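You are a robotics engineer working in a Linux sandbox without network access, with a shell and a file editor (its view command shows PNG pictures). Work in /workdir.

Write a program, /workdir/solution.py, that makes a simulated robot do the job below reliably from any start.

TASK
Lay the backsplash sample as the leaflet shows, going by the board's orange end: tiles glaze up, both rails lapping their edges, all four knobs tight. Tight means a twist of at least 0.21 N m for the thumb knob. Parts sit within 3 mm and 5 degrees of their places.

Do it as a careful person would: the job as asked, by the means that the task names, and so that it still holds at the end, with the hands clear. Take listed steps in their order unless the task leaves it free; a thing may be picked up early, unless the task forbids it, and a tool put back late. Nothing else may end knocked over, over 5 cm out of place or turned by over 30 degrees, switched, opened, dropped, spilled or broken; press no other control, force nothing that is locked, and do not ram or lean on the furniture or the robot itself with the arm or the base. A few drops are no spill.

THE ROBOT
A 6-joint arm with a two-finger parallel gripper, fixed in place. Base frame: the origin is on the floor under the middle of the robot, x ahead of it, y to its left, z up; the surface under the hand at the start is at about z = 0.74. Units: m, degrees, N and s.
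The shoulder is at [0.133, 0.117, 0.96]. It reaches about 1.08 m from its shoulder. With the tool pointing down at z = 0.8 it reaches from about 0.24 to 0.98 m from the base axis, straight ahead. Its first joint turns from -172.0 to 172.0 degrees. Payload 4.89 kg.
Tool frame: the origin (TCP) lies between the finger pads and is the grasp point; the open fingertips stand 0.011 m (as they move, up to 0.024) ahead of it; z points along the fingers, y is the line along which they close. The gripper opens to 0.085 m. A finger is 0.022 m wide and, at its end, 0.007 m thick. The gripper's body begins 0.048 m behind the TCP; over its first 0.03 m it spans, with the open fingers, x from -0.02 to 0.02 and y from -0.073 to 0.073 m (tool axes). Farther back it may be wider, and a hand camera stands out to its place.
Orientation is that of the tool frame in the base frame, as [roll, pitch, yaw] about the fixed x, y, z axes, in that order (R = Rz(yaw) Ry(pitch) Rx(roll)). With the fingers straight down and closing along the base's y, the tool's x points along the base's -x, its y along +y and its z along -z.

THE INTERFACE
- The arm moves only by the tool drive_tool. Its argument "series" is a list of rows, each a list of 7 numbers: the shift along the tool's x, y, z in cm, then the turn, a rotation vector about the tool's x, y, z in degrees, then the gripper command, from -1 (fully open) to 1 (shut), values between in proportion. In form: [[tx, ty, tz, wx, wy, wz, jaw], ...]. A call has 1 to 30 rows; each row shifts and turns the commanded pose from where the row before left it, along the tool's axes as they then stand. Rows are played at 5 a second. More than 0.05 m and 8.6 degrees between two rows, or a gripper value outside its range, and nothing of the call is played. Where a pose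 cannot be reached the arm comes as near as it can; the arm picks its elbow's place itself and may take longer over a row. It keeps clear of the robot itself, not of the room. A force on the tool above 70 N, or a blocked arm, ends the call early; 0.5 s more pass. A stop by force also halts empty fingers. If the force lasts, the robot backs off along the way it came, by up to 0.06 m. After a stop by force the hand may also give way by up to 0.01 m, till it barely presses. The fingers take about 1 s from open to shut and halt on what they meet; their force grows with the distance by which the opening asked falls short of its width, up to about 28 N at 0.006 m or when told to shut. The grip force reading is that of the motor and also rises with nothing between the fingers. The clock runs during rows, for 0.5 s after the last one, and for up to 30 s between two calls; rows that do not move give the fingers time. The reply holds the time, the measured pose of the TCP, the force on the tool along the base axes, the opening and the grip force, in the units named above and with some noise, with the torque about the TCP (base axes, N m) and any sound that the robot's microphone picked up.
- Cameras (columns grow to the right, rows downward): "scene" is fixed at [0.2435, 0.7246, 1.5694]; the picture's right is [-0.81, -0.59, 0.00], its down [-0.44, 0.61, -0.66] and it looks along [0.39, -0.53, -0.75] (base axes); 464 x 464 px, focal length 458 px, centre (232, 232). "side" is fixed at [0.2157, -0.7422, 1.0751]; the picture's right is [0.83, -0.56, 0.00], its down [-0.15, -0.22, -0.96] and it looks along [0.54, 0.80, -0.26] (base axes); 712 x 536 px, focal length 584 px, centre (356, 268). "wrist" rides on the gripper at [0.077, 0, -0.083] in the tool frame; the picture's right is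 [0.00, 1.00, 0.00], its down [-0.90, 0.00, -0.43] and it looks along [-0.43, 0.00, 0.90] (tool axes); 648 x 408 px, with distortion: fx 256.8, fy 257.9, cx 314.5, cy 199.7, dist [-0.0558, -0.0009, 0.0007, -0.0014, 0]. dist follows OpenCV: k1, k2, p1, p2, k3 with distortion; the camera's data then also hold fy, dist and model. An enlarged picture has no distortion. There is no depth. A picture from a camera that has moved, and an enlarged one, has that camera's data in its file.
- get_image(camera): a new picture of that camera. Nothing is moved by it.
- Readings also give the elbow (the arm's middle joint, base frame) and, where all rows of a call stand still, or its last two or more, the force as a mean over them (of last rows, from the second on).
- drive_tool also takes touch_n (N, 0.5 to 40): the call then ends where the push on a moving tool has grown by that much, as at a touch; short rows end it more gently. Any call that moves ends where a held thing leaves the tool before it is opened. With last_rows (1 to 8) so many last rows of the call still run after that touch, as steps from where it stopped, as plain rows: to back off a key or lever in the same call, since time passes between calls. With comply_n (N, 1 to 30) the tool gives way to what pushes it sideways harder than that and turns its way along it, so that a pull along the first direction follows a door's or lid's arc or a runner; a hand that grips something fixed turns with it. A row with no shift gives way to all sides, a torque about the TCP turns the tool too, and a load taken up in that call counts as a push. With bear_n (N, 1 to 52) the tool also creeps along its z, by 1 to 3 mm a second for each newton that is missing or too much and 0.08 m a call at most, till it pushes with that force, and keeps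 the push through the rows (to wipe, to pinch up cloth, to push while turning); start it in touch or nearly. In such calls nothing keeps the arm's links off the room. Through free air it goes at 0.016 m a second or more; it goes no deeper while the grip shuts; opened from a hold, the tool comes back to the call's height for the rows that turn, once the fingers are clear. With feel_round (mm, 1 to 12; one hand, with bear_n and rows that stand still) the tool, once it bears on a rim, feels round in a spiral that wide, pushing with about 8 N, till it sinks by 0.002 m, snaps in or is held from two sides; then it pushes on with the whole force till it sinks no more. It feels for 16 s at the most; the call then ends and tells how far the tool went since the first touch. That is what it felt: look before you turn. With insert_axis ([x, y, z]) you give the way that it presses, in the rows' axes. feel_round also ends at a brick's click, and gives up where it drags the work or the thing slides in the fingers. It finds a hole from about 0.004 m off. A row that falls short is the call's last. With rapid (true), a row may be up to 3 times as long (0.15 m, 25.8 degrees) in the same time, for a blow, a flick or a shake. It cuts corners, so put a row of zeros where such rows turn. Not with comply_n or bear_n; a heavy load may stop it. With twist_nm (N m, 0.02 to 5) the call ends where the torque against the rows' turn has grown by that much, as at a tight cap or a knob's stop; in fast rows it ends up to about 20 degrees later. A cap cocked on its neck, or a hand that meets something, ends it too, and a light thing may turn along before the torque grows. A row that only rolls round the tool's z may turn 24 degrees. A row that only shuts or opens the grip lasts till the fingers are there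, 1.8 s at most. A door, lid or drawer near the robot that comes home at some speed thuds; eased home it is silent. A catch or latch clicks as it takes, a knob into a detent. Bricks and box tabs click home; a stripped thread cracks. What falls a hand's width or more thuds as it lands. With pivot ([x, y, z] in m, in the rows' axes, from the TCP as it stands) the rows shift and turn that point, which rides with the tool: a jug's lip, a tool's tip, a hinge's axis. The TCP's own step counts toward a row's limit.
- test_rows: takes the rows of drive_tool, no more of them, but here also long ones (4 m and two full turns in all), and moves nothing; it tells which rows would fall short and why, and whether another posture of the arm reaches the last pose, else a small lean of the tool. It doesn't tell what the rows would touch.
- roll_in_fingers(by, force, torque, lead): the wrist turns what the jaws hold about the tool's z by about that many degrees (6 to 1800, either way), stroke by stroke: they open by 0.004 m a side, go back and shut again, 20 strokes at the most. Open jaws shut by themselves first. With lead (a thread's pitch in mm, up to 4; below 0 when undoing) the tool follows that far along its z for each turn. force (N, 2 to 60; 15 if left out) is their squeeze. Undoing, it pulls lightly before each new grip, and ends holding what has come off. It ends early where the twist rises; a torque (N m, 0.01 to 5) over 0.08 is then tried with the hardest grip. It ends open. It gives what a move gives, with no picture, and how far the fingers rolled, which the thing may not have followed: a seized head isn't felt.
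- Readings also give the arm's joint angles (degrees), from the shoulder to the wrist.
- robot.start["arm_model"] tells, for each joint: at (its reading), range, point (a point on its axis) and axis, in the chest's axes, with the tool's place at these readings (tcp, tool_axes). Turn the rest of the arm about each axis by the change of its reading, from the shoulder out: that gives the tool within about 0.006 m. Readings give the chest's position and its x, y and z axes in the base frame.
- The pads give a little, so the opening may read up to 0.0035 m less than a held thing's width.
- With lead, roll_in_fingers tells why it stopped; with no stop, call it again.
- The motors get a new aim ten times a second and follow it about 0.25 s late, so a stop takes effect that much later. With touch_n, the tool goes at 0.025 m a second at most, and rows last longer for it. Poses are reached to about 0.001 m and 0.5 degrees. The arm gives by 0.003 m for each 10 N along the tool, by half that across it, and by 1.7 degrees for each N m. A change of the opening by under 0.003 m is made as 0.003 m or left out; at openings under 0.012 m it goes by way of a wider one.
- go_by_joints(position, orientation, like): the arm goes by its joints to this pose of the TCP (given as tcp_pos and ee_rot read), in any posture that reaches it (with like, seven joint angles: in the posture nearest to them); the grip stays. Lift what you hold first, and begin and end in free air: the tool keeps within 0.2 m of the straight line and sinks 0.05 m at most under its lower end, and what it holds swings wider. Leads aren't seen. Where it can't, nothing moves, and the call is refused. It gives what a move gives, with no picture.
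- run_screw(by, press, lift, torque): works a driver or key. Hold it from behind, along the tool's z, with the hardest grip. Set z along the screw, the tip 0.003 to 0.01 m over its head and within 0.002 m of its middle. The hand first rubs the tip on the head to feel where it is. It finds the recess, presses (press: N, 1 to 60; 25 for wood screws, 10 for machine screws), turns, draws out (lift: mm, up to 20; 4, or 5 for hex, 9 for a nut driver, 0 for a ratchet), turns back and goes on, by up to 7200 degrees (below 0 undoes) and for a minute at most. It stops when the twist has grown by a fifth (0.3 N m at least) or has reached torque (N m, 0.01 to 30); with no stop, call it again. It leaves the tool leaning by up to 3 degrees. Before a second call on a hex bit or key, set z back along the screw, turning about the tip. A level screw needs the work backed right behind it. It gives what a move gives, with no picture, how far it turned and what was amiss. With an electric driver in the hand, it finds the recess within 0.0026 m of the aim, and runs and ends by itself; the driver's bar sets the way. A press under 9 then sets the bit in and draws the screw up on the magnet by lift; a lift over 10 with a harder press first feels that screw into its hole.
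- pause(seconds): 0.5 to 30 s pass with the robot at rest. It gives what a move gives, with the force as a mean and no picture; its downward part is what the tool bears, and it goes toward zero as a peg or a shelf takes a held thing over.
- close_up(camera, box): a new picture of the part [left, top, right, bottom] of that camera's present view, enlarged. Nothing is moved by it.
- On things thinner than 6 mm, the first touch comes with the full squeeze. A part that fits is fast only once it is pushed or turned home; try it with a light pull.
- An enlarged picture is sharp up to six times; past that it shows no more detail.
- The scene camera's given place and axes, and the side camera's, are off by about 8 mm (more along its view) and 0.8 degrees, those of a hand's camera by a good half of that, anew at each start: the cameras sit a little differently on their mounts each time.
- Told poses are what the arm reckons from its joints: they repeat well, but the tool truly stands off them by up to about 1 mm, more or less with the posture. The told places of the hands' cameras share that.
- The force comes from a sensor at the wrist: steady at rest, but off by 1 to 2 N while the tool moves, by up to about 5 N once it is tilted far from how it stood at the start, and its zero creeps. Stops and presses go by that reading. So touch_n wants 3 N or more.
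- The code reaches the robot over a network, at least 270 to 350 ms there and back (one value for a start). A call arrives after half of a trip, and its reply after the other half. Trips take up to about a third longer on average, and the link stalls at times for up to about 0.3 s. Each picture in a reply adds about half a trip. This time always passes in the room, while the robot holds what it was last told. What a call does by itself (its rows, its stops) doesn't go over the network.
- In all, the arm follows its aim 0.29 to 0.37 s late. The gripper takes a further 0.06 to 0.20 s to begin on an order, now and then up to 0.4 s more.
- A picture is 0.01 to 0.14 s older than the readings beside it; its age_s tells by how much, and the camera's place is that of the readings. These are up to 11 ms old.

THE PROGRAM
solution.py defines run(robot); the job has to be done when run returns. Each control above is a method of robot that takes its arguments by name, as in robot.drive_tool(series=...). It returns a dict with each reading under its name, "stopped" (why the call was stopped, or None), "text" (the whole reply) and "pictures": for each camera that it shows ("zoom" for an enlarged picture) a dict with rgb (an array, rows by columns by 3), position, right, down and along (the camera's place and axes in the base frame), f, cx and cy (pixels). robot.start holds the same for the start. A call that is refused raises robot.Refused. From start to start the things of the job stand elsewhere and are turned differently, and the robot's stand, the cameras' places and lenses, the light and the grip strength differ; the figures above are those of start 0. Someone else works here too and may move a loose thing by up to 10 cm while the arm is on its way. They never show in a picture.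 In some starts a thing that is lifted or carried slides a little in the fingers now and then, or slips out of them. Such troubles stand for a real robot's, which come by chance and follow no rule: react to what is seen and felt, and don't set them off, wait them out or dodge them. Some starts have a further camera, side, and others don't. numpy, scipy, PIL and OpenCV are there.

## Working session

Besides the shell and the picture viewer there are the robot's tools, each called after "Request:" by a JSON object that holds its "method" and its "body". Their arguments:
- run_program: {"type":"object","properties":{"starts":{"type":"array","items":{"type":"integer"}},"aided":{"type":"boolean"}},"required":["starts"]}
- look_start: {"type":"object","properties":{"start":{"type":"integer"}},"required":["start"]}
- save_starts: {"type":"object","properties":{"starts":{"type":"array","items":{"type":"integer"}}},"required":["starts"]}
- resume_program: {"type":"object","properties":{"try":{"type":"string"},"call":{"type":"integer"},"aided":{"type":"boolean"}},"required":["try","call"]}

Start 0 reads:
time_s: 0.0
tcp_pos: [0.5712, -0.1585, 1.062]
ee_rot: [-180.0, 0.0, -179.9]
contact_force: [0.0, 0.0, 0.0]
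wrist_torque: [0.0, 0.0, 0.0]
width: 0.0853
finger_force: 0.0
joint angles: [-31.7, 4.7, 0.0, 97.0, 101.7, 90.0, -31.8]
elbow: [0.0929, -0.0118, 1.3842]
chest position: [0.0001, 0.0, 0.9597]
chest axes: [[1.0, 0.0004, 0.0], [-0.0004, 1.0, 0.0], [0.0, 0.0, 1.0]]
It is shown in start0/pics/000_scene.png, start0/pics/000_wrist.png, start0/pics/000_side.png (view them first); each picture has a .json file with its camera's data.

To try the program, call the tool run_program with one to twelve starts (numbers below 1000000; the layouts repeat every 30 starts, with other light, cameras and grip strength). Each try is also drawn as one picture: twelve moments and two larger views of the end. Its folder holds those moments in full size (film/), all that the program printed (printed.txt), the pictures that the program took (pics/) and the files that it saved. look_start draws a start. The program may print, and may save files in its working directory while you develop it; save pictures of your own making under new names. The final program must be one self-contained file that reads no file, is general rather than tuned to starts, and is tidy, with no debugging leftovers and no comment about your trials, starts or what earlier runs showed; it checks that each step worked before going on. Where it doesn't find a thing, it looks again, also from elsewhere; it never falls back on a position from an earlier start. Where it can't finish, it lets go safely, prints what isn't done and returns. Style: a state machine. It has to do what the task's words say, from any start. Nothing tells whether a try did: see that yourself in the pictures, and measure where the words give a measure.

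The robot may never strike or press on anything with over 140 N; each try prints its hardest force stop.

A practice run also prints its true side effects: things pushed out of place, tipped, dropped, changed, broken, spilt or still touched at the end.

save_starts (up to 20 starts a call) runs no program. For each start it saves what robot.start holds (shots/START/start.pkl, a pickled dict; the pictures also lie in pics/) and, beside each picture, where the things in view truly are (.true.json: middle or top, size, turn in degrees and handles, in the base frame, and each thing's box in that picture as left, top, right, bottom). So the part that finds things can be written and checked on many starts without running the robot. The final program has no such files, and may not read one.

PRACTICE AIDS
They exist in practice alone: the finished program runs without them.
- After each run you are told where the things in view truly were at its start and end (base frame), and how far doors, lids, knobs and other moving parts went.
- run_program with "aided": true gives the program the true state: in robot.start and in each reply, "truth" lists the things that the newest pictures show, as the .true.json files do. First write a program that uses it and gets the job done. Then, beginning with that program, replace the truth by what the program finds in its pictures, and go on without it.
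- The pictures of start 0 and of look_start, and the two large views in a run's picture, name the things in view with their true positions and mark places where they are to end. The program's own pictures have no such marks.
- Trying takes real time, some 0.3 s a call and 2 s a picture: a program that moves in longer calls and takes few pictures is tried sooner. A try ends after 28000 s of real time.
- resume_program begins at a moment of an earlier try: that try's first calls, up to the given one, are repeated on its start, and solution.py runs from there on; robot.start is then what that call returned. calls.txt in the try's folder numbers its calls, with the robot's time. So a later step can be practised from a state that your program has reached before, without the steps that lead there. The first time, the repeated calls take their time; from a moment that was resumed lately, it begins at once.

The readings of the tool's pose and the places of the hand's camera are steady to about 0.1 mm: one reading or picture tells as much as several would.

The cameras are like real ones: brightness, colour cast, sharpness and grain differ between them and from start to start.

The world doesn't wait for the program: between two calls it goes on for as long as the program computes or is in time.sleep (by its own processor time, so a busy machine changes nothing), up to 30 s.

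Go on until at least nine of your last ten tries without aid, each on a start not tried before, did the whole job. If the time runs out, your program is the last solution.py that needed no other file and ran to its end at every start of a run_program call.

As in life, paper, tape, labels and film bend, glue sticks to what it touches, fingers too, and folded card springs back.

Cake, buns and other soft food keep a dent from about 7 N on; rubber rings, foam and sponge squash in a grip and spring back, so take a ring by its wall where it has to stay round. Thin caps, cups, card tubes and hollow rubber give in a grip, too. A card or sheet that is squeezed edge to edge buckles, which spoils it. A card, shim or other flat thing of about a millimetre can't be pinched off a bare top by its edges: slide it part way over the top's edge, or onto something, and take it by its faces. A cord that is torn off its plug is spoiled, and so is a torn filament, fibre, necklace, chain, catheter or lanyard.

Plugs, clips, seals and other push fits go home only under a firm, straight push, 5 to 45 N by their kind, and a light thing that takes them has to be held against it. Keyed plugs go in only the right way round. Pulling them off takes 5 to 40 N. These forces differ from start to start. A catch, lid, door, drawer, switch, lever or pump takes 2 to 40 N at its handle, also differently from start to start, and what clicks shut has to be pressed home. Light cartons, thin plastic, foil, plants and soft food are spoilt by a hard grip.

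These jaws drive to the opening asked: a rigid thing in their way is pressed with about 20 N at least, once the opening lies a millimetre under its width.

```bash
cd /workdir; ls -laR . | head -50; cat start0/pics/*.json; nproc; free -g
```

```text
.:
total 16
drwxr-xr-x  4 agent agent 4096 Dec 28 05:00 .
drwxr-xr-x 22 root  root  4096 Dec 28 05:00 ..
drwxr-xr-x  2 agent agent 4096 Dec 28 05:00 pics
drwxr-xr-x  3 agent agent 4096 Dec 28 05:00 start0

./pics:
total 8
drwxr-xr-x 2 agent agent 4096 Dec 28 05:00 .
drwxr-xr-x 4 agent agent 4096 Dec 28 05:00 ..

./start0:
total 12
drwxr-xr-x 3 agent agent 4096 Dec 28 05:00 .
drwxr-xr-x 4 agent agent 4096 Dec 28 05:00 ..
drwxr-xr-x 2 agent agent 4096 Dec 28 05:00 pics

./start0/pics:
total 1300
drwxr-xr-x 2 agent agent   4096 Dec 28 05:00 .
drwxr-xr-x 3 agent agent   4096 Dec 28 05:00 ..
-rw-r--r-- 1 agent agent    199 Jan  1  1970 000_scene.json
-rw-r--r-- 1 agent agent 368741 Jan  1  1970 000_scene.png
-rw-r--r-- 1 agent agent    198 Jan  1  1970 000_side.json
-rw-r--r-- 1 agent agent 565404 Jan  1  1970 000_side.png
-rw-r--r-- 1 agent agent    275 Jan  1  1970 000_wrist.json
-rw-r--r-- 1 agent agent 366102 Jan  1  1970 000_wrist.png
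{"position": [0.2435, 0.7246, 1.5694], "right": [-0.8094, -0.5872, 0.0], "down": [-0.4422, 0.6096, -0.6578], "along": [0.3863, -0.5325, -0.7532], "f": 458.0, "cx": 232.0, "cy": 232.0, "age_s": 0.028}{"position": [0.2157, -0.7422, 1.0751], "right": [0.826, -0.5636, 0.0], "down": [-0.1489, -0.2183, -0.9645], "along": [0.5436, 0.7967, -0.2642], "f": 583.9, "cx": 356.0, "cy": 268.0, "age_s": 0.047}{"position": [0.4946, -0.1586, 1.145], "right": [-0.0013, 1.0, 0.0009], "down": [0.9034, 0.0009, 0.4288], "along": [0.4288, 0.0013, -0.9034], "f": 256.8, "cx": 314.5, "cy": 199.7, "fy": 257.9, "dist": [-0.0558, -0.0009, 0.0007, -0.0014, 0], "model": "radial", "age_s": 0.039}2
               total        used        free      shared  buff/cache   available
Mem:               3           0           3           0           0           3
Swap:              0           0           0
```

View /workdir/start0/pics/000_scene.png

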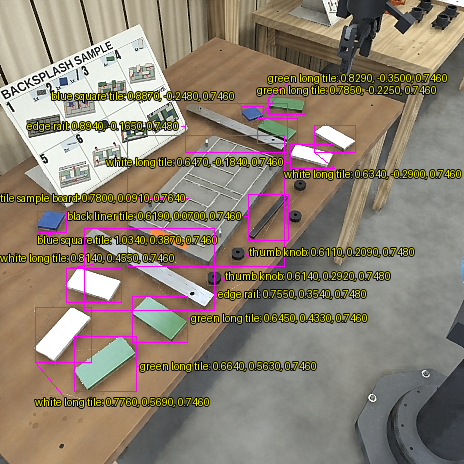

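View /workdir/start0/pics/000_wrist.png

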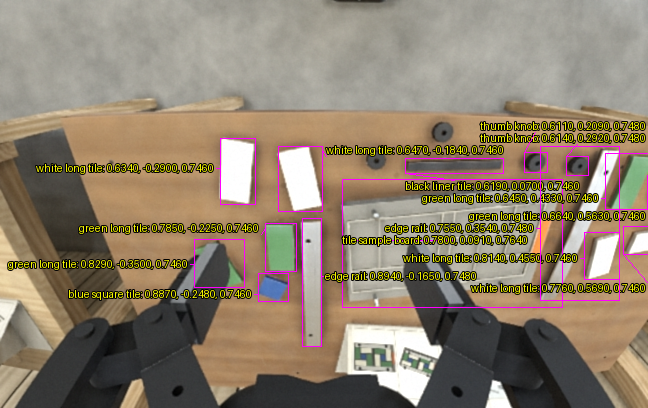

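View /workdir/start0/pics/000_side.png

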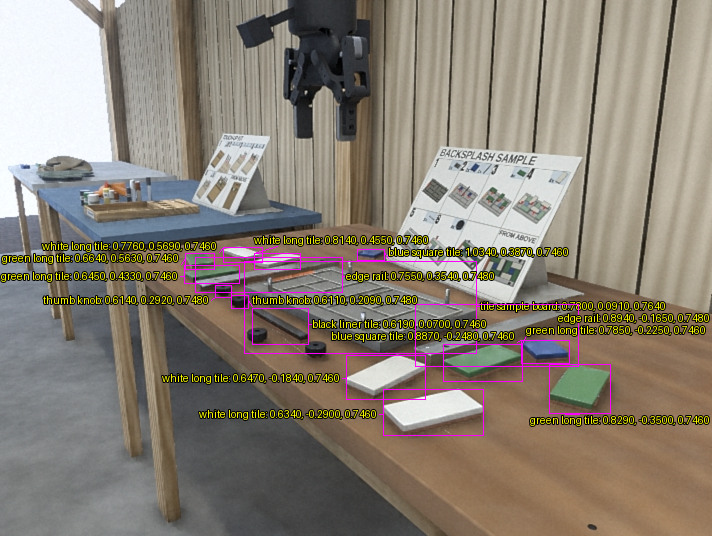

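Request:
{"method": "save_starts", "body": {"starts": [0,1,2,3,4,5,6,7,8,9,10,11,12,13,14,15,16,17,18,19]}}

```text
shots/0: start.pkl, pics/000_scene.true.json, pics/000_wrist.true.json, pics/000_side.true.json
shots/1: start.pkl, pics/000_scene.true.json, pics/000_wrist.true.json, pics/000_side.true.json
shots/2: start.pkl, pics/000_scene.true.json, pics/000_wrist.true.json, pics/000_side.true.json
shots/3: start.pkl, pics/000_scene.true.json, pics/000_wrist.true.json, pics/000_side.true.json
shots/4: start.pkl, pics/000_scene.true.json, pics/000_wrist.true.json, pics/000_side.true.json
shots/5: start.pkl, pics/000_scene.true.json, pics/000_wrist.true.json, pics/000_side.true.json
shots/6: start.pkl, pics/000_scene.true.json, pics/000_wrist.true.json, pics/000_side.true.json
shots/7: start.pkl, pics/000_scene.true.json, pics/000_wrist.true.json, pics/000_side.true.json
shots/8: start.pkl, pics/000_scene.true.json, pics/000_wrist.true.json, pics/000_side.true.json
shots/9: start.pkl, pics/000_scene.true.json, pics/000_wrist.true.json, pics/000_side.true.json
shots/10: start.pkl, pics/000_scene.true.json, pics/000_wrist.true.json, pics/000_side.true.json
shots/11: start.pkl, pics/000_scene.true.json, pics/000_wrist.true.json, pics/000_side.true.json
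shots/12: start.pkl, pics/000_scene.true.json, pics/000_wrist.true.json, pics/000_side.true.json
shots/13: start.pkl, pics/000_scene.true.json, pics/000_wrist.true.json, pics/000_side.true.json
shots/14: start.pkl, pics/000_scene.true.json, pics/000_wrist.true.json, pics/000_side.true.json
shots/15: start.pkl, pics/000_scene.true.json, pics/000_wrist.true.json, pics/000_side.true.json
shots/16: start.pkl, pics/000_scene.true.json, pics/000_wrist.true.json, pics/000_side.true.json
shots/17: start.pkl, pics/000_scene.true.json, pics/000_wrist.true.json, pics/000_side.true.json
shots/18: start.pkl, pics/000_scene.true.json, pics/000_wrist.true.json, pics/000_side.true.json
shots/19: start.pkl, pics/000_scene.true.json, pics/000_wrist.true.json, pics/000_side.true.json
```

```bash
cd /workdir; ls -R shots | head -40; cat shots/0/pics/*.true.json | head -200; python3 -c "
import pickle
d=pickle.load(open('shots/0/start.pkl','rb'))
for k,v in d.items():
    if k!='pictures': print(k,repr(v))
    else:
        for c,p in v.items(): print(c,{a:(b if a!='rgb' else b.shape) for a,b in p.items()})
"; python3 -V; python3 -c "import cv2,scipy,numpy;print(cv2.__version__,scipy.__version__,numpy.__version__)"; pip list 2>/dev/null
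```

```text
shots:
0
1
10
11
12
13
14
15
16
17
18
19
2
3
4
5
6
7
8
9

shots/0:
pics
start.pkl

shots/0/pics:
000_scene.json
000_scene.png
000_scene.true.json
000_side.json
000_side.png
000_side.true.json
000_wrist.json
000_wrist.png
000_wrist.true.json

shots/1:
pics
start.pkl
{"time_s": 0.0, "things": [{"name": "tile sample board", "centre": [0.78, 0.091, 0.764], "size": [0.386, 0.224, 0.048], "yaw": -84.0, "tilt": 0, "foot_top_z": [0.74, 0.788], "box": [127, 135, 284, 266]}, {"name": "black liner tile", "centre": [0.619, 0.07, 0.746], "size": [0.016, 0.16, 0.013], "yaw": 2.0, "tilt": 0, "foot_top_z": [0.74, 0.753], "box": [248, 194, 288, 240]}, {"name": "blue square tile", "centre": [1.034, 0.387, 0.746], "size": [0.05, 0.05, 0.013], "yaw": 115.0, "tilt": 0, "foot_top_z": [0.74, 0.753], "box": [37, 211, 66, 232]}, {"name": "green long tile", "centre": [0.645, 0.433, 0.746], "size": [0.105, 0.05, 0.013], "yaw": 1.0, "tilt": 0, "foot_top_z": [0.74, 0.753], "box": [132, 296, 187, 342]}, {"name": "green long tile", "centre": [0.664, 0.563, 0.746], "size": [0.105, 0.05, 0.013], "yaw": -102.0, "tilt": 0, "foot_top_z": [0.74, 0.753], "box": [74, 336, 136, 391]}, {"name": "white long tile", "centre": [0.814, 0.455, 0.746], "size": [0.105, 0.05, 0.013], "yaw": 17.0, "tilt": 0, "foot_top_z": [0.74, 0.753], "box": [66, 268, 121, 302]}, {"name": "white long tile", "centre": [0.776, 0.569, 0.746], "size": [0.105, 0.05, 0.013], "yaw": 97.0, "tilt": 0, "foot_top_z": [0.74, 0.753], "box": [35, 307, 91, 362]}, {"name": "blue square tile", "centre": [0.887, -0.248, 0.746], "size": [0.05, 0.05, 0.013], "yaw": -115.0, "tilt": 0, "foot_top_z": [0.74, 0.753], "box": [241, 106, 263, 123]}, {"name": "white long tile", "centre": [0.647, -0.184, 0.746], "size": [0.105, 0.05, 0.013], "yaw": 12.0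, "tilt": 0, "foot_top_z": [0.74, 0.753], "box": [290, 144, 333, 168]}, {"name": "white long tile", "centre": [0.634, -0.29, 0.746], "size": [0.105, 0.05, 0.013], "yaw": 170.0, "tilt": 0, "foot_top_z": [0.74, 0.753], "box": [314, 125, 355, 152]}, {"name": "green long tile", "centre": [0.785, -0.225, 0.746], "size": [0.105, 0.05, 0.013], "yaw": 0.0, "tilt": 0, "foot_top_z": [0.74, 0.753], "box": [257, 118, 297, 143]}, {"name": "green long tile", "centre": [0.829, -0.35, 0.746], "size": [0.105, 0.05, 0.013], "yaw": -158.0, "tilt": 0, "foot_top_z": [0.74, 0.753], "box": [268, 97, 305, 114]}, {"name": "edge rail", "centre": [0.755, 0.354, 0.748], "size": [0.34, 0.034, 0.017], "yaw": -177.0, "tilt": 0, "foot_top_z": [0.74, 0.757], "box": [84, 228, 214, 310]}, {"name": "edge rail", "centre": [0.894, -0.165, 0.748], "size": [0.34, 0.034, 0.017], "yaw": 1.0, "tilt": 0, "foot_top_z": [0.74, 0.757], "box": [185, 103, 287, 152]}, {"name": "thumb knob", "centre": [0.614, 0.292, 0.748], "size": [0.03, 0.03, 0.017], "yaw": -99.0, "tilt": 0, "foot_top_z": [0.74, 0.757], "box": [207, 271, 221, 285]}, {"name": "thumb knob", "centre": [0.611, 0.209, 0.748], "size": [0.03, 0.03, 0.017], "yaw": -170.0, "tilt": 0, "foot_top_z": [0.74, 0.757], "box": [231, 247, 245, 261]}]}{"time_s": 0.0, "things": [{"name": "tile sample board", "centre": [0.78, 0.091, 0.764], "size": [0.386, 0.224, 0.048], "yaw": -84.0, "tilt": 0, "foot_top_z": [0.74, 0.788], "box": [244, 261, 476, 353]}, {"name": "black liner tile", "centre": [0.619, 0.07, 0.746], "size": [0.016, 0.16, 0.013], "yaw": 2.0, "tilt": 0, "foot_top_z": [0.74, 0.753], "box": [252, 308, 308, 344]}, {"name": "blue square tile", "centre": [1.034, 0.387, 0.746], "size": [0.05, 0.05, 0.013], "yaw": 115.0, "tilt": 0, "foot_top_z": [0.74, 0.753], "box":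 [357, 249, 384, 260]}, {"name": "green long tile", "centre": [0.645, 0.433, 0.746], "size": [0.105, 0.05, 0.013], "yaw": 1.0, "tilt": 0, "foot_top_z": [0.74, 0.753], "box": [184, 265, 239, 283]}, {"name": "green long tile", "centre": [0.664, 0.563, 0.746], "size": [0.105, 0.05, 0.013], "yaw": -102.0, "tilt": 0, "foot_top_z": [0.74, 0.753], "box": [185, 253, 214, 269]}, {"name": "white long tile", "centre": [0.814, 0.455, 0.746], "size": [0.105, 0.05, 0.013], "yaw": 17.0, "tilt": 0, "foot_top_z": [0.74, 0.753], "box": [254, 253, 300, 269]}, {"name": "white long tile", "centre": [0.776, 0.569, 0.746], "size": [0.105, 0.05, 0.013], "yaw": 97.0, "tilt": 0, "foot_top_z": [0.74, 0.753], "box": [223, 247, 262, 262]}, {"name": "blue square tile", "centre": [0.887, -0.248, 0.746], "size": [0.05, 0.05, 0.013], "yaw": -115.0, "tilt": 0, "foot_top_z": [0.74, 0.753], "box": [521, 340, 569, 363]}, {"name": "white long tile", "centre": [0.647, -0.184, 0.746], "size": [0.105, 0.05, 0.013], "yaw": 12.0, "tilt": 0, "foot_top_z": [0.74, 0.753], "box": [346, 355, 425, 399]}, {"name": "white long tile", "centre": [0.634, -0.29, 0.746], "size": [0.105, 0.05, 0.013], "yaw": 170.0, "tilt": 0, "foot_top_z": [0.74, 0.753], "box": [383, 389, 483, 435]}, {"name": "green long tile", "centre": [0.785, -0.225, 0.746], "size": [0.105, 0.05, 0.013], "yaw": 0.0, "tilt": 0, "foot_top_z": [0.74, 0.753], "box": [443, 344, 522, 381]}, {"name": "green long tile", "centre": [0.829, -0.35, 0.746], "size": [0.105, 0.05, 0.013], "yaw": -158.0, "tilt": 0, "foot_top_z": [0.74, 0.753], "box": [549, 364, 610, 413]}, {"name": "edge rail", "centre": [0.755, 0.354, 0.748], "size": [0.34, 0.034, 0.017], "yaw": -177.0, "tilt": 0, "foot_top_z": [0.74, 0.757], "box": [195, 257, 342, 292]}, {"name": "edge rail", "centre": [0.894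, -0.165, 0.748], "size": [0.34, 0.034, 0.017], "yaw": 1.0, "tilt": 0, "foot_top_z": [0.74, 0.757], "box": [415, 304, 578, 366]}, {"name": "thumb knob", "centre": [0.614, 0.292, 0.748], "size": [0.03, 0.03, 0.017], "yaw": -99.0, "tilt": 0, "foot_top_z": [0.74, 0.757], "box": [215, 285, 231, 297]}, {"name": "thumb knob", "centre": [0.611, 0.209, 0.748], "size": [0.03, 0.03, 0.017], "yaw": -170.0, "tilt": 0, "foot_top_z": [0.74, 0.757], "box": [231, 295, 248, 308]}]}{"time_s": 0.0, "things": [{"name": "tile sample board", "centre": [0.78, 0.091, 0.764], "size": [0.386, 0.224, 0.048], "yaw": -84.0, "tilt": 0, "foot_top_z": [0.74, 0.788], "box": [342, 179, 562, 307]}, {"name": "black liner tile", "centre": [0.619, 0.07, 0.746], "size": [0.016, 0.16, 0.013], "yaw": 2.0, "tilt": 0, "foot_top_z": [0.74, 0.753], "box": [405, 158, 503, 173]}, {"name": "blue square tile", "centre": [1.034, 0.387, 0.746], "size": [0.05, 0.05, 0.013], "yaw": 115.0, "tilt": 0, "foot_top_z": [0.74, 0.753]}, {"name": "green long tile", "centre": [0.645, 0.433, 0.746], "size": [0.105, 0.05, 0.013], "yaw": 1.0, "tilt": 0, "foot_top_z": [0.74, 0.753], "box": [605, 153, 654, 209]}, {"name": "green long tile", "centre": [0.664, 0.563, 0.746], "size": [0.105, 0.05, 0.013], "yaw": -102.0, "tilt": 0, "foot_top_z": [0.74, 0.753], "box": [647, 175, 690, 209]}, {"name": "white long tile", "centre": [0.814, 0.455, 0.746], "size": [0.105, 0.05, 0.013], "yaw": 17.0, "tilt": 0, "foot_top_z": [0.74, 0.753], "box": [584, 232, 619, 279]}, {"name": "white long tile", "centre": [0.776, 0.569, 0.746], "size": [0.105, 0.05, 0.013], "yaw": 97.0, "tilt": 0, "foot_top_z": [0.74, 0.753], "box": [623, 226, 671, 254]}, {"name": "blue square tile", "centre": [0.887, -0.248, 0.746], "size": [0.05, 0.05, 0.013], "yaw": -115.0, "tilt":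 0, "foot_top_z": [0.74, 0.753], "box": [258, 273, 288, 301]}, {"name": "white long tile", "centre": [0.647, -0.184, 0.746], "size": [0.105, 0.05, 0.013], "yaw": 12.0, "tilt": 0, "foot_top_z": [0.74, 0.753], "box": [278, 146, 322, 211]}, {"name": "white long tile", "centre": [0.634, -0.29, 0.746], "size": [0.105, 0.05, 0.013], "yaw": 170.0, "tilt": 0, "foot_top_z": [0.74, 0.753], "box": [220, 138, 255, 204]}, {"name": "green long tile", "centre": [0.785, -0.225, 0.746], "size": [0.105, 0.05, 0.013], "yaw": 0.0, "tilt": 0, "foot_top_z": [0.74, 0.753], "box": [265, 223, 296, 271]}, {"name": "green long tile", "centre": [0.829, -0.35, 0.746], "size": [0.105, 0.05, 0.013], "yaw": -158.0, "tilt": 0, "foot_top_z": [0.74, 0.753], "box": [194, 239, 244, 287]}, {"name": "edge rail", "centre": [0.755, 0.354, 0.748], "size": [0.34, 0.034, 0.017], "yaw": -177.0, "tilt": 0, "foot_top_z": [0.74, 0.757], "box": [540, 146, 619, 300]}, {"name": "edge rail", "centre": [0.894, -0.165, 0.748], "size": [0.34, 0.034, 0.017], "yaw": 1.0, "tilt": 0, "foot_top_z": [0.74, 0.757], "box": [302, 218, 321, 346]}, {"name": "thumb knob", "centre": [0.614, 0.292, 0.748], "size": [0.03, 0.03, 0.017], "yaw": -99.0, "tilt": 0, "foot_top_z": [0.74, 0.757], "box": [566, 156, 588, 175]}, {"name": "thumb knob", "centre": [0.611, 0.209, 0.748], "size": [0.03, 0.03, 0.017], "yaw": -170.0, "tilt": 0, "foot_top_z": [0.74, 0.757], "box": [524, 152, 547, 172]}]}stopped None
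text 'time_s: 0.0\ntcp_pos: [0.5712, -0.1585, 1.062]\nee_rot: [-180.0, 0.0, -179.9]\ncontact_force: [0.0, 0.0, 0.0]\nwrist_torque: [0.0, 0.0, 0.0]\nwidth: 0.0853\nfinger_force: 0.0\njoint angles: [-31.7, 4.7, 0.0, 97.0, 101.7, 90.0, -31.8]\nelbow: [0.0929, -0.0118, 1.3842]\nchest position: [0.0001, 0.0, 0.9597]\nchest axes: [[1.0, 0.0004, 0.0], [-0.0004, 1.0, 0.0], [0.0, 0.0, 1.0]]'
time_s 0.0
tcp_pos [0.5712, -0.1585, 1.062]
ee_rot [-180.0, 0.0, -179.9]
contact_force [0.0, 0.0, 0.0]
wrist_torque [0.0, 0.0, 0.0]
width 0.0853
finger_force 0.0
joint angles [-31.7, 4.7, 0.0, 97.0, 101.7, 90.0, -31.8]
elbow [0.0929, -0.0118, 1.3842]
chest position [0.0001, 0.0, 0.9597]
chest axes [[1.0, 0.0004, 0.0], [-0.0004, 1.0, 0.0], [0.0, 0.0, 1.0]]
scene {'position': array([0.2435, 0.7246, 1.5694]), 'right': array([-0.8094, -0.5872,  0.    ]), 'down': array([-0.4422,  0.6096, -0.6578]), 'along': array([ 0.3863, -0.5325, -0.7532]), 'f': 458.0, 'cx': 232.0, 'cy': 232.0, 'age_s': 0.028, 'rgb': (464, 464, 3)}
wrist {'position': array([ 0.4946, -0.1586,  1.145 ]), 'right': array([-1.3e-03,  1.0e+00,  9.0e-04]), 'down': array([9.034e-01, 9.000e-04, 4.288e-01]), 'along': array([ 0.4288,  0.0013, -0.9034]), 'f': 256.8, 'cx': 314.5, 'cy': 199.7, 'fy': 257.9, 'dist': array([-0.0558, -0.0009,  0.0007, -0.0014,  0.    ]), 'model': 'radial', 'age_s': 0.039, 'rgb': (408, 648, 3)}
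side {'position': array([ 0.2157, -0.7422,  1.0751]), 'right': array([ 0.826 , -0.5636,  0.    ]), 'down': array([-0.1489, -0.2183, -0.9645]), 'along': array([ 0.5436,  0.7967, -0.2642]), 'f': 583.9, 'cx': 356.0, 'cy': 268.0, 'age_s': 0.047, 'rgb': (536, 712, 3)}
arm_model {'at': [-31.75, 4.67, 0.0, 97.04, 101.65, 89.99, -31.81], 'range': [[-170.0, 170.0], [-95.0, 112.0], [0.0, 0.0], [2.0, 164.0], [-66.0, 273.0], [-170.0, 170.0], [-175.0, 175.0]], 'point': [[0.06, 0.0, 0.0], [0.1326, 0.1173, 0.0], [0.1326, 0.1173, 0.0], [0.0931, -0.0122, 0.4236], [0.4195, -0.2142, 0.344], [0.4863, -0.1062, 0.344], [0.5713, -0.1588, 0.2439]], 'axis': [[0.0, 0.0, 1.0], [0.5262, 0.8504, 0.0], [0.0, 0.0, 0.0], [0.5262, 0.8504, 0.0], [-0.5262, -0.8504, 0.0], [-0.8504, 0.5262, 0.001], [-0.0007, 0.0007, -1.0]], 'slides': [False, False, False, False, False, False, False], 'tcp': [0.5712, -0.1587, 0.1019], 'tool_axes': [[-1.0, -0.001, 0.0007], [-0.001, 1.0, 0.0007], [-0.0007, 0.0007, -1.0]]}
Python 3.13.15
4.12.0 1.16.1 2.3.5
```

```bash
cd /workdir; cat > /tmp/a.py <<'E'
import json,glob,numpy as np,pickle
for s in range(20):
    th={}
    for f in glob.glob(f'shots/{s}/pics/*.true.json'):
        for t in json.load(open(f))['things']:
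            th[(t['name'],tuple(t['centre']))]=t
    d=pickle.load(open(f'shots/{s}/start.pkl','rb'))
    print('---',s,d['tcp_pos'],d['ee_rot'],d['joint angles'],d['chest position'],list(d['pictures']))
    for k in sorted(th):
        t=th[k]; print('  ',t['name'],t['centre'],t['size'],t['yaw'],t['tilt'],{a:b for a,b in t.items() if a not in('name','centre','size','yaw','tilt','box','foot_top_z')} or '')
E
python3 /tmp/a.py | head -130
python3 - <<'E'
from PIL import Image
for cam,sc in(('scene',1),('wrist',0.75)):
    ims=[Image.open(f'/workdir/shots/{s}/pics/000_{cam}.png').convert('RGB') for s in range(20)]
    w,h=ims[0].size; w=int(w*sc);h=int(h*sc)
    for k in range(2):
        M=Image.new('RGB',(w*4,h*3))
        for i,im in enumerate(ims[k*12:k*12+12]): M.paste(im.resize((w,h)),(i%4*w,i//4*h))
        M.save(f'/tmp/m_{cam}{k}.png')
E
```

```text
--- 0 [0.5712, -0.1585, 1.062] [-180.0, 0.0, -179.9] [-31.7, 4.7, 0.0, 97.0, 101.7, 90.0, -31.8] [0.0001, 0.0, 0.9597] ['scene', 'wrist', 'side']
   black liner tile [0.619, 0.07, 0.746] [0.016, 0.16, 0.013] 2.0 0 
   blue square tile [0.887, -0.248, 0.746] [0.05, 0.05, 0.013] -115.0 0 
   blue square tile [1.034, 0.387, 0.746] [0.05, 0.05, 0.013] 115.0 0 
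   edge rail [0.755, 0.354, 0.748] [0.34, 0.034, 0.017] -177.0 0 
   edge rail [0.894, -0.165, 0.748] [0.34, 0.034, 0.017] 1.0 0 
   green long tile [0.645, 0.433, 0.746] [0.105, 0.05, 0.013] 1.0 0 
   green long tile [0.664, 0.563, 0.746] [0.105, 0.05, 0.013] -102.0 0 
   green long tile [0.785, -0.225, 0.746] [0.105, 0.05, 0.013] 0.0 0 
   green long tile [0.829, -0.35, 0.746] [0.105, 0.05, 0.013] -158.0 0 
   thumb knob [0.611, 0.209, 0.748] [0.03, 0.03, 0.017] -170.0 0 
   thumb knob [0.614, 0.292, 0.748] [0.03, 0.03, 0.017] -99.0 0 
   tile sample board [0.78, 0.091, 0.764] [0.386, 0.224, 0.048] -84.0 0 
   white long tile [0.634, -0.29, 0.746] [0.105, 0.05, 0.013] 170.0 0 
   white long tile [0.647, -0.184, 0.746] [0.105, 0.05, 0.013] 12.0 0 
   white long tile [0.776, 0.569, 0.746] [0.105, 0.05, 0.013] 97.0 0 
   white long tile [0.814, 0.455, 0.746] [0.105, 0.05, 0.013] 17.0 0 
--- 1 [0.4853, 0.0112, 0.981] [-180.0, 0.0, -180.0] [-16.9, -7.4, 0.0, 121.2, 113.8, 90.0, -16.9] [0.0001, 0.0001, 0.96] ['scene', 'wrist', 'side']
   black liner tile [0.618, 0.025, 0.746] [0.016, 0.16, 0.013] 151.0 0 
   blue square tile [0.987, -0.185, 0.746] [0.05, 0.05, 0.013] -97.0 0 
   blue square tile [0.996, 0.395, 0.746] [0.05, 0.05, 0.013] 96.0 0 
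   edge rail [0.746, -0.205, 0.748] [0.34, 0.034, 0.017] 1.0 0 
   edge rail [0.789, 0.3, 0.748] [0.34, 0.034, 0.017] 2.0 0 
   green long tile [0.66, 0.406, 0.746] [0.105, 0.05, 0.013] -44.0 0 
   green long tile [0.734, 0.554, 0.746] [0.105, 0.05, 0.013] 148.0 0 
   green long tile [0.799, -0.271, 0.746] [0.105, 0.05, 0.013] 1.0 0 
   green long tile [0.825, -0.378, 0.746] [0.105, 0.05, 0.013] 115.0 0 
   thumb knob [0.582, 0.174, 0.748] [0.03, 0.03, 0.017] -105.0 0 
   thumb knob [0.605, 0.225, 0.748] [0.03, 0.03, 0.017] -105.0 0 
   tile sample board [0.813, 0.053, 0.764] [0.386, 0.224, 0.048] -86.0 0 
   white long tile [0.652, -0.435, 0.746] [0.105, 0.05, 0.013] 83.0 0 
   white long tile [0.678, -0.301, 0.746] [0.105, 0.05, 0.013] -98.0 0 
   white long tile [0.788, 0.387, 0.746] [0.105, 0.05, 0.013] 5.0 0 
   white long tile [0.808, 0.459, 0.746] [0.105, 0.05, 0.013] -1.0 0 
--- 2 [0.4824, -0.1004, 1.024] [-180.0, 0.0, -179.9] [-31.4, -8.4, 0.0, 115.4, 107.0, 90.0, -31.4] [-0.0001, 0.0001, 0.96] ['scene', 'wrist', 'side']
   black liner tile [0.636, 0.051, 0.746] [0.016, 0.16, 0.013] -24.0 0 
   blue square tile [0.941, -0.283, 0.746] [0.05, 0.05, 0.013] 50.0 0 
   blue square tile [1.007, 0.42, 0.746] [0.05, 0.05, 0.013] -38.0 0 
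   edge rail [0.74, -0.196, 0.748] [0.34, 0.034, 0.017] 1.0 0 
   edge rail [0.771, 0.276, 0.748] [0.34, 0.034, 0.017] 180.0 0 
   green long tile [0.618, 0.548, 0.746] [0.105, 0.05, 0.013] 101.0 0 
   green long tile [0.66, 0.37, 0.746] [0.105, 0.05, 0.013] -78.0 0 
   green long tile [0.76, -0.295, 0.746] [0.105, 0.05, 0.013] -1.0 0 
   green long tile [0.794, -0.436, 0.746] [0.105, 0.05, 0.013] 35.0 0 
   thumb knob [0.588, 0.199, 0.748] [0.03, 0.03, 0.017] -7.0 0 
   thumb knob [0.646, 0.218, 0.748] [0.03, 0.03, 0.017] -93.0 0 
   tile sample board [0.816, 0.045, 0.764] [0.386, 0.224, 0.048] -88.0 0 
   white long tile [0.632, -0.271, 0.746] [0.105, 0.05, 0.013] -10.0 0 
   white long tile [0.658, -0.401, 0.746] [0.105, 0.05, 0.013] 107.0 0 
   white long tile [0.798, 0.368, 0.746] [0.105, 0.05, 0.013] 2.0 0 
   white long tile [0.81, 0.558, 0.746] [0.105, 0.05, 0.013] -92.0 0 
--- 3 [0.5178, 0.2151, 0.9915] [-180.0, 0.0, -180.0] [9.8, 3.5, 0.0, 109.1, 112.6, 90.0, 9.8] [0.0, -0.0001, 0.9599] ['scene', 'wrist', 'side']
   black liner tile [0.534, 0.157, 0.746] [0.016, 0.16, 0.013] -20.0 0 
   blue square tile [0.838, -0.275, 0.746] [0.05, 0.05, 0.013] 145.0 0 
   blue square tile [0.955, 0.463, 0.746] [0.05, 0.05, 0.013] 83.0 0 
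   edge rail [0.644, 0.352, 0.748] [0.34, 0.034, 0.017] -178.0 0 
   edge rail [0.706, -0.15, 0.748] [0.34, 0.034, 0.017] -1.0 0 
   green long tile [0.523, 0.462, 0.746] [0.105, 0.05, 0.013] -12.0 0 
   green long tile [0.569, 0.583, 0.746] [0.105, 0.05, 0.013] 124.0 0 
   green long tile [0.673, -0.392, 0.746] [0.105, 0.05, 0.013] -176.0 0 
   green long tile [0.688, -0.263, 0.746] [0.105, 0.05, 0.013] 24.0 0 
   thumb knob [0.46, 0.214, 0.748] [0.03, 0.03, 0.017] 122.0 0 
   thumb knob [0.544, 0.279, 0.748] [0.03, 0.03, 0.017] -168.0 0 
   tile sample board [0.699, 0.086, 0.764] [0.386, 0.224, 0.048] 89.0 0 
   white long tile [0.524, -0.41, 0.746] [0.105, 0.05, 0.013] 79.0 0 
   white long tile [0.556, -0.254, 0.746] [0.105, 0.05, 0.013] 8.0 0 
   white long tile [0.682, 0.426, 0.746] [0.105, 0.05, 0.013] 11.0 0 
   white long tile [0.704, 0.561, 0.746] [0.105, 0.05, 0.013] 38.0 0 
--- 4 [0.5579, -0.0533, 1.06] [-180.0, 0.0, -180.0] [-21.7, -0.1, 0.0, 102.3, 102.2, 90.0, -21.7] [-0.0002, -0.0, 0.96] ['scene', 'wrist', 'side']
   black liner tile [0.657, 0.081, 0.746] [0.016, 0.16, 0.013] -4.0 0 
   blue square tile [0.94, 0.473, 0.746] [0.05, 0.05, 0.013] 38.0 0 
   blue square tile [0.959, -0.318, 0.746] [0.05, 0.05, 0.013] 1.0 0 
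   edge rail [0.734, -0.205, 0.748] [0.34, 0.034, 0.017] -3.0 0 
   edge rail [0.74, 0.298, 0.748] [0.34, 0.034, 0.017] 179.0 0 
   green long tile [0.622, 0.488, 0.746] [0.105, 0.05, 0.013] -31.0 0 
   green long tile [0.638, 0.368, 0.746] [0.105, 0.05, 0.013] -13.0 0 
   green long tile [0.81, -0.401, 0.746] [0.105, 0.05, 0.013] -56.0 0 
   green long tile [0.822, -0.288, 0.746] [0.105, 0.05, 0.013] 10.0 0 
   thumb knob [0.54, 0.089, 0.748] [0.03, 0.03, 0.017] -150.0 0 
   thumb knob [0.644, 0.196, 0.748] [0.03, 0.03, 0.017] -121.0 0 
   tile sample board [0.818, 0.062, 0.764] [0.386, 0.224, 0.048] -94.0 0 
   white long tile [0.635, -0.296, 0.746] [0.105, 0.05, 0.013] 1.0 0 
   white long tile [0.671, -0.41, 0.746] [0.105, 0.05, 0.013] -63.0 0 
   white long tile [0.818, 0.508, 0.746] [0.105, 0.05, 0.013] 90.0 0 
   white long tile [0.828, 0.377, 0.746] [0.105, 0.05, 0.013] 20.0 0 
--- 5 [0.5001, 0.3545, 0.9949] [180.0, -0.1, -179.9] [25.1, 11.2, 0.0, 99.7, 110.9, 90.0, 25.1] [-0.0001, 0.0, 0.96] ['scene', 'wrist', 'side']
   black liner tile [0.673, 0.001, 0.746] [0.016, 0.16, 0.013] -19.0 0 
   blue square tile [0.981, -0.323, 0.746] [0.05, 0.05, 0.013] -7.0 0 
   blue square tile [1.0, 0.398, 0.746] [0.05, 0.05, 0.013] 12.0 0 
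   edge rail [0.805, -0.194, 0.748] [0.34, 0.034, 0.017] 0.0 0 
   edge rail [0.805, 0.295, 0.748] [0.34, 0.034, 0.017] -180.0 0 
   green long tile [0.693, 0.409, 0.746] [0.105, 0.05, 0.013] 159.0 0 
   green long tile [0.738, 0.509, 0.746] [0.105, 0.05, 0.013] -12.0 0 
   green long tile [0.874, -0.423, 0.746] [0.105, 0.05, 0.013] 39.0 0 
   green long tile [0.895, -0.283, 0.746] [0.105, 0.05, 0.013] -90.0 0 
   thumb knob [0.609, 0.196, 0.748] [0.03, 0.03, 0.017] -151.0 0 
   thumb knob [0.697, 0.201, 0.748] [0.03, 0.03, 0.017] -106.0 0 
   tile sample board [0.855, 0.055, 0.764] [0.386, 0.224, 0.048] -92.0 0 
   white long tile [0.707, -0.456, 0.746] [0.105, 0.05, 0.013] 121.0 0 
   white long tile [0.711, -0.275, 0.746] [0.105, 0.05, 0.013] -16.0 0 
   white long tile [0.896, 0.387, 0.746] [0.105, 0.05, 0.013] 11.0 0 
   white long tile [0.919, 0.505, 0.746] [0.105, 0.05, 0.013] 67.0 0 
--- 6 [0.4693, -0.0505, 1.0085] [-179.9, -0.1, -179.9] [-26.0, -10.9, 0.0, 119.8, 108.8, 90.1, -26.0] [-0.0001, -0.0, 0.9602] ['scene', 'wrist', 'side']
   black liner tile [0.605, 0.078, 0.746] [0.016, 0.16, 0.013] 3.0 0 
   blue square tile [0.977, 0.442, 0.746] [0.05, 0.05, 0.013] 145.0 0 
   blue square tile [1.085, -0.259, 0.746] [0.05, 0.05, 0.013] -3.0 0 
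   edge rail [0.8, 0.29, 0.748] [0.34, 0.034, 0.017] -179.0 0 
   edge rail [0.819, -0.201, 0.748] [0.34, 0.034, 0.017] -1.0 0 
   green long tile [0.64, 0.48, 0.746] [0.105, 0.05, 0.013] -86.0 0 
   green long tile [0.734, 0.488, 0.746] [0.105, 0.05, 0.013] -105.0 0 
   green long tile [0.848, -0.277, 0.746] [0.105, 0.05, 0.013] -6.0 0 
   green long tile [0.862, -0.424, 0.746] [0.105, 0.05, 0.013] -101.0 0 
   thumb knob [0.62, 0.226, 0.748] [0.03, 0.03, 0.017] -161.0 0 
   thumb knob [0.672, 0.204, 0.748] [0.03, 0.03, 0.017] -100.0 0 
   tile sample board [0.86, 0.049, 0.764] [0.386, 0.224, 0.048] -90.0 0 
   white long tile [0.687, -0.313, 0.746] [0.105, 0.05, 0.013] -2.0 0 
   white long tile [0.767, -0.451, 0.746] [0.105, 0.05, 0.013] 87.0 0 
   white long tile [0.783, 0.368, 0.746] [0.105, 0.05, 0.013] 7.0 0 
   white long tile [0.95, 0.571, 0.746] [0.105, 0.05, 0.013] -152.0 0 
--- 7 [0.5651, -0.1533, 1.0397] [180.0, 0.0, -180.0] [-31.6, 4.3, 0.0, 100.7, 105.1, 90.0, -31.6] [0.0001, -0.0001, 0.9601] ['scene', 'wrist', 'side']
   black liner tile [0.639, 0.03, 0.746] [0.016, 0.16, 0.013] 8.0 0 
   blue square tile [0.992, 0.383, 0.746] [0.05, 0.05, 0.013] -101.0 0 
   blue square tile [1.013, -0.303, 0.746] [0.05, 0.05, 0.013] -57.0 0 
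   edge rail [0.755, -0.194, 0.748] [0.34, 0.034, 0.017] 0.0 0 
   edge rail [0.776, 0.291, 0.748] [0.34, 0.034, 0.017] -178.0 0 
   green long tile [0.614, 0.373, 0.746] [0.105, 0.05, 0.013] -2.0 0 
   green long tile [0.624, 0.471, 0.746] [0.105, 0.05, 0.013] 6.0 0 
   green long tile [0.838, -0.314, 0.746] [0.105, 0.05, 0.013] -154.0 0 
   green long tile [0.877, -0.444, 0.746] [0.105, 0.05, 0.013] -69.0 0 
   thumb knob [0.565, 0.01, 0.748] [0.03, 0.03, 0.017] 152.0 0 Traceback (most recent call last):
  File "/tmp/a.py", line 10, in <module>
    t=th[k]; print('  ',t['name'],t['centre'],t['size'],t['yaw'],t['tilt'],{a:b for a,b in t.items() if a not in('name','centre','size','yaw','tilt','box','foot_top_z')} or '')
             ~~~~~^^^^^^^^^^^^^^^^^^^^^^^^^^^^^^^^^^^^^^^^^^^^^^^^^^^^^^^^^^^^^^^^^^^^^^^^^^^^^^^^^^^^^^^^^^^^^^^^^^^^^^^^^^^^^^^^^^^^^^^^^^^^^^^^^^^^^^^^^^^^^^^^^^^^^^^^^^^^^^
BrokenPipeError: [Errno 32] Broken pipe
```

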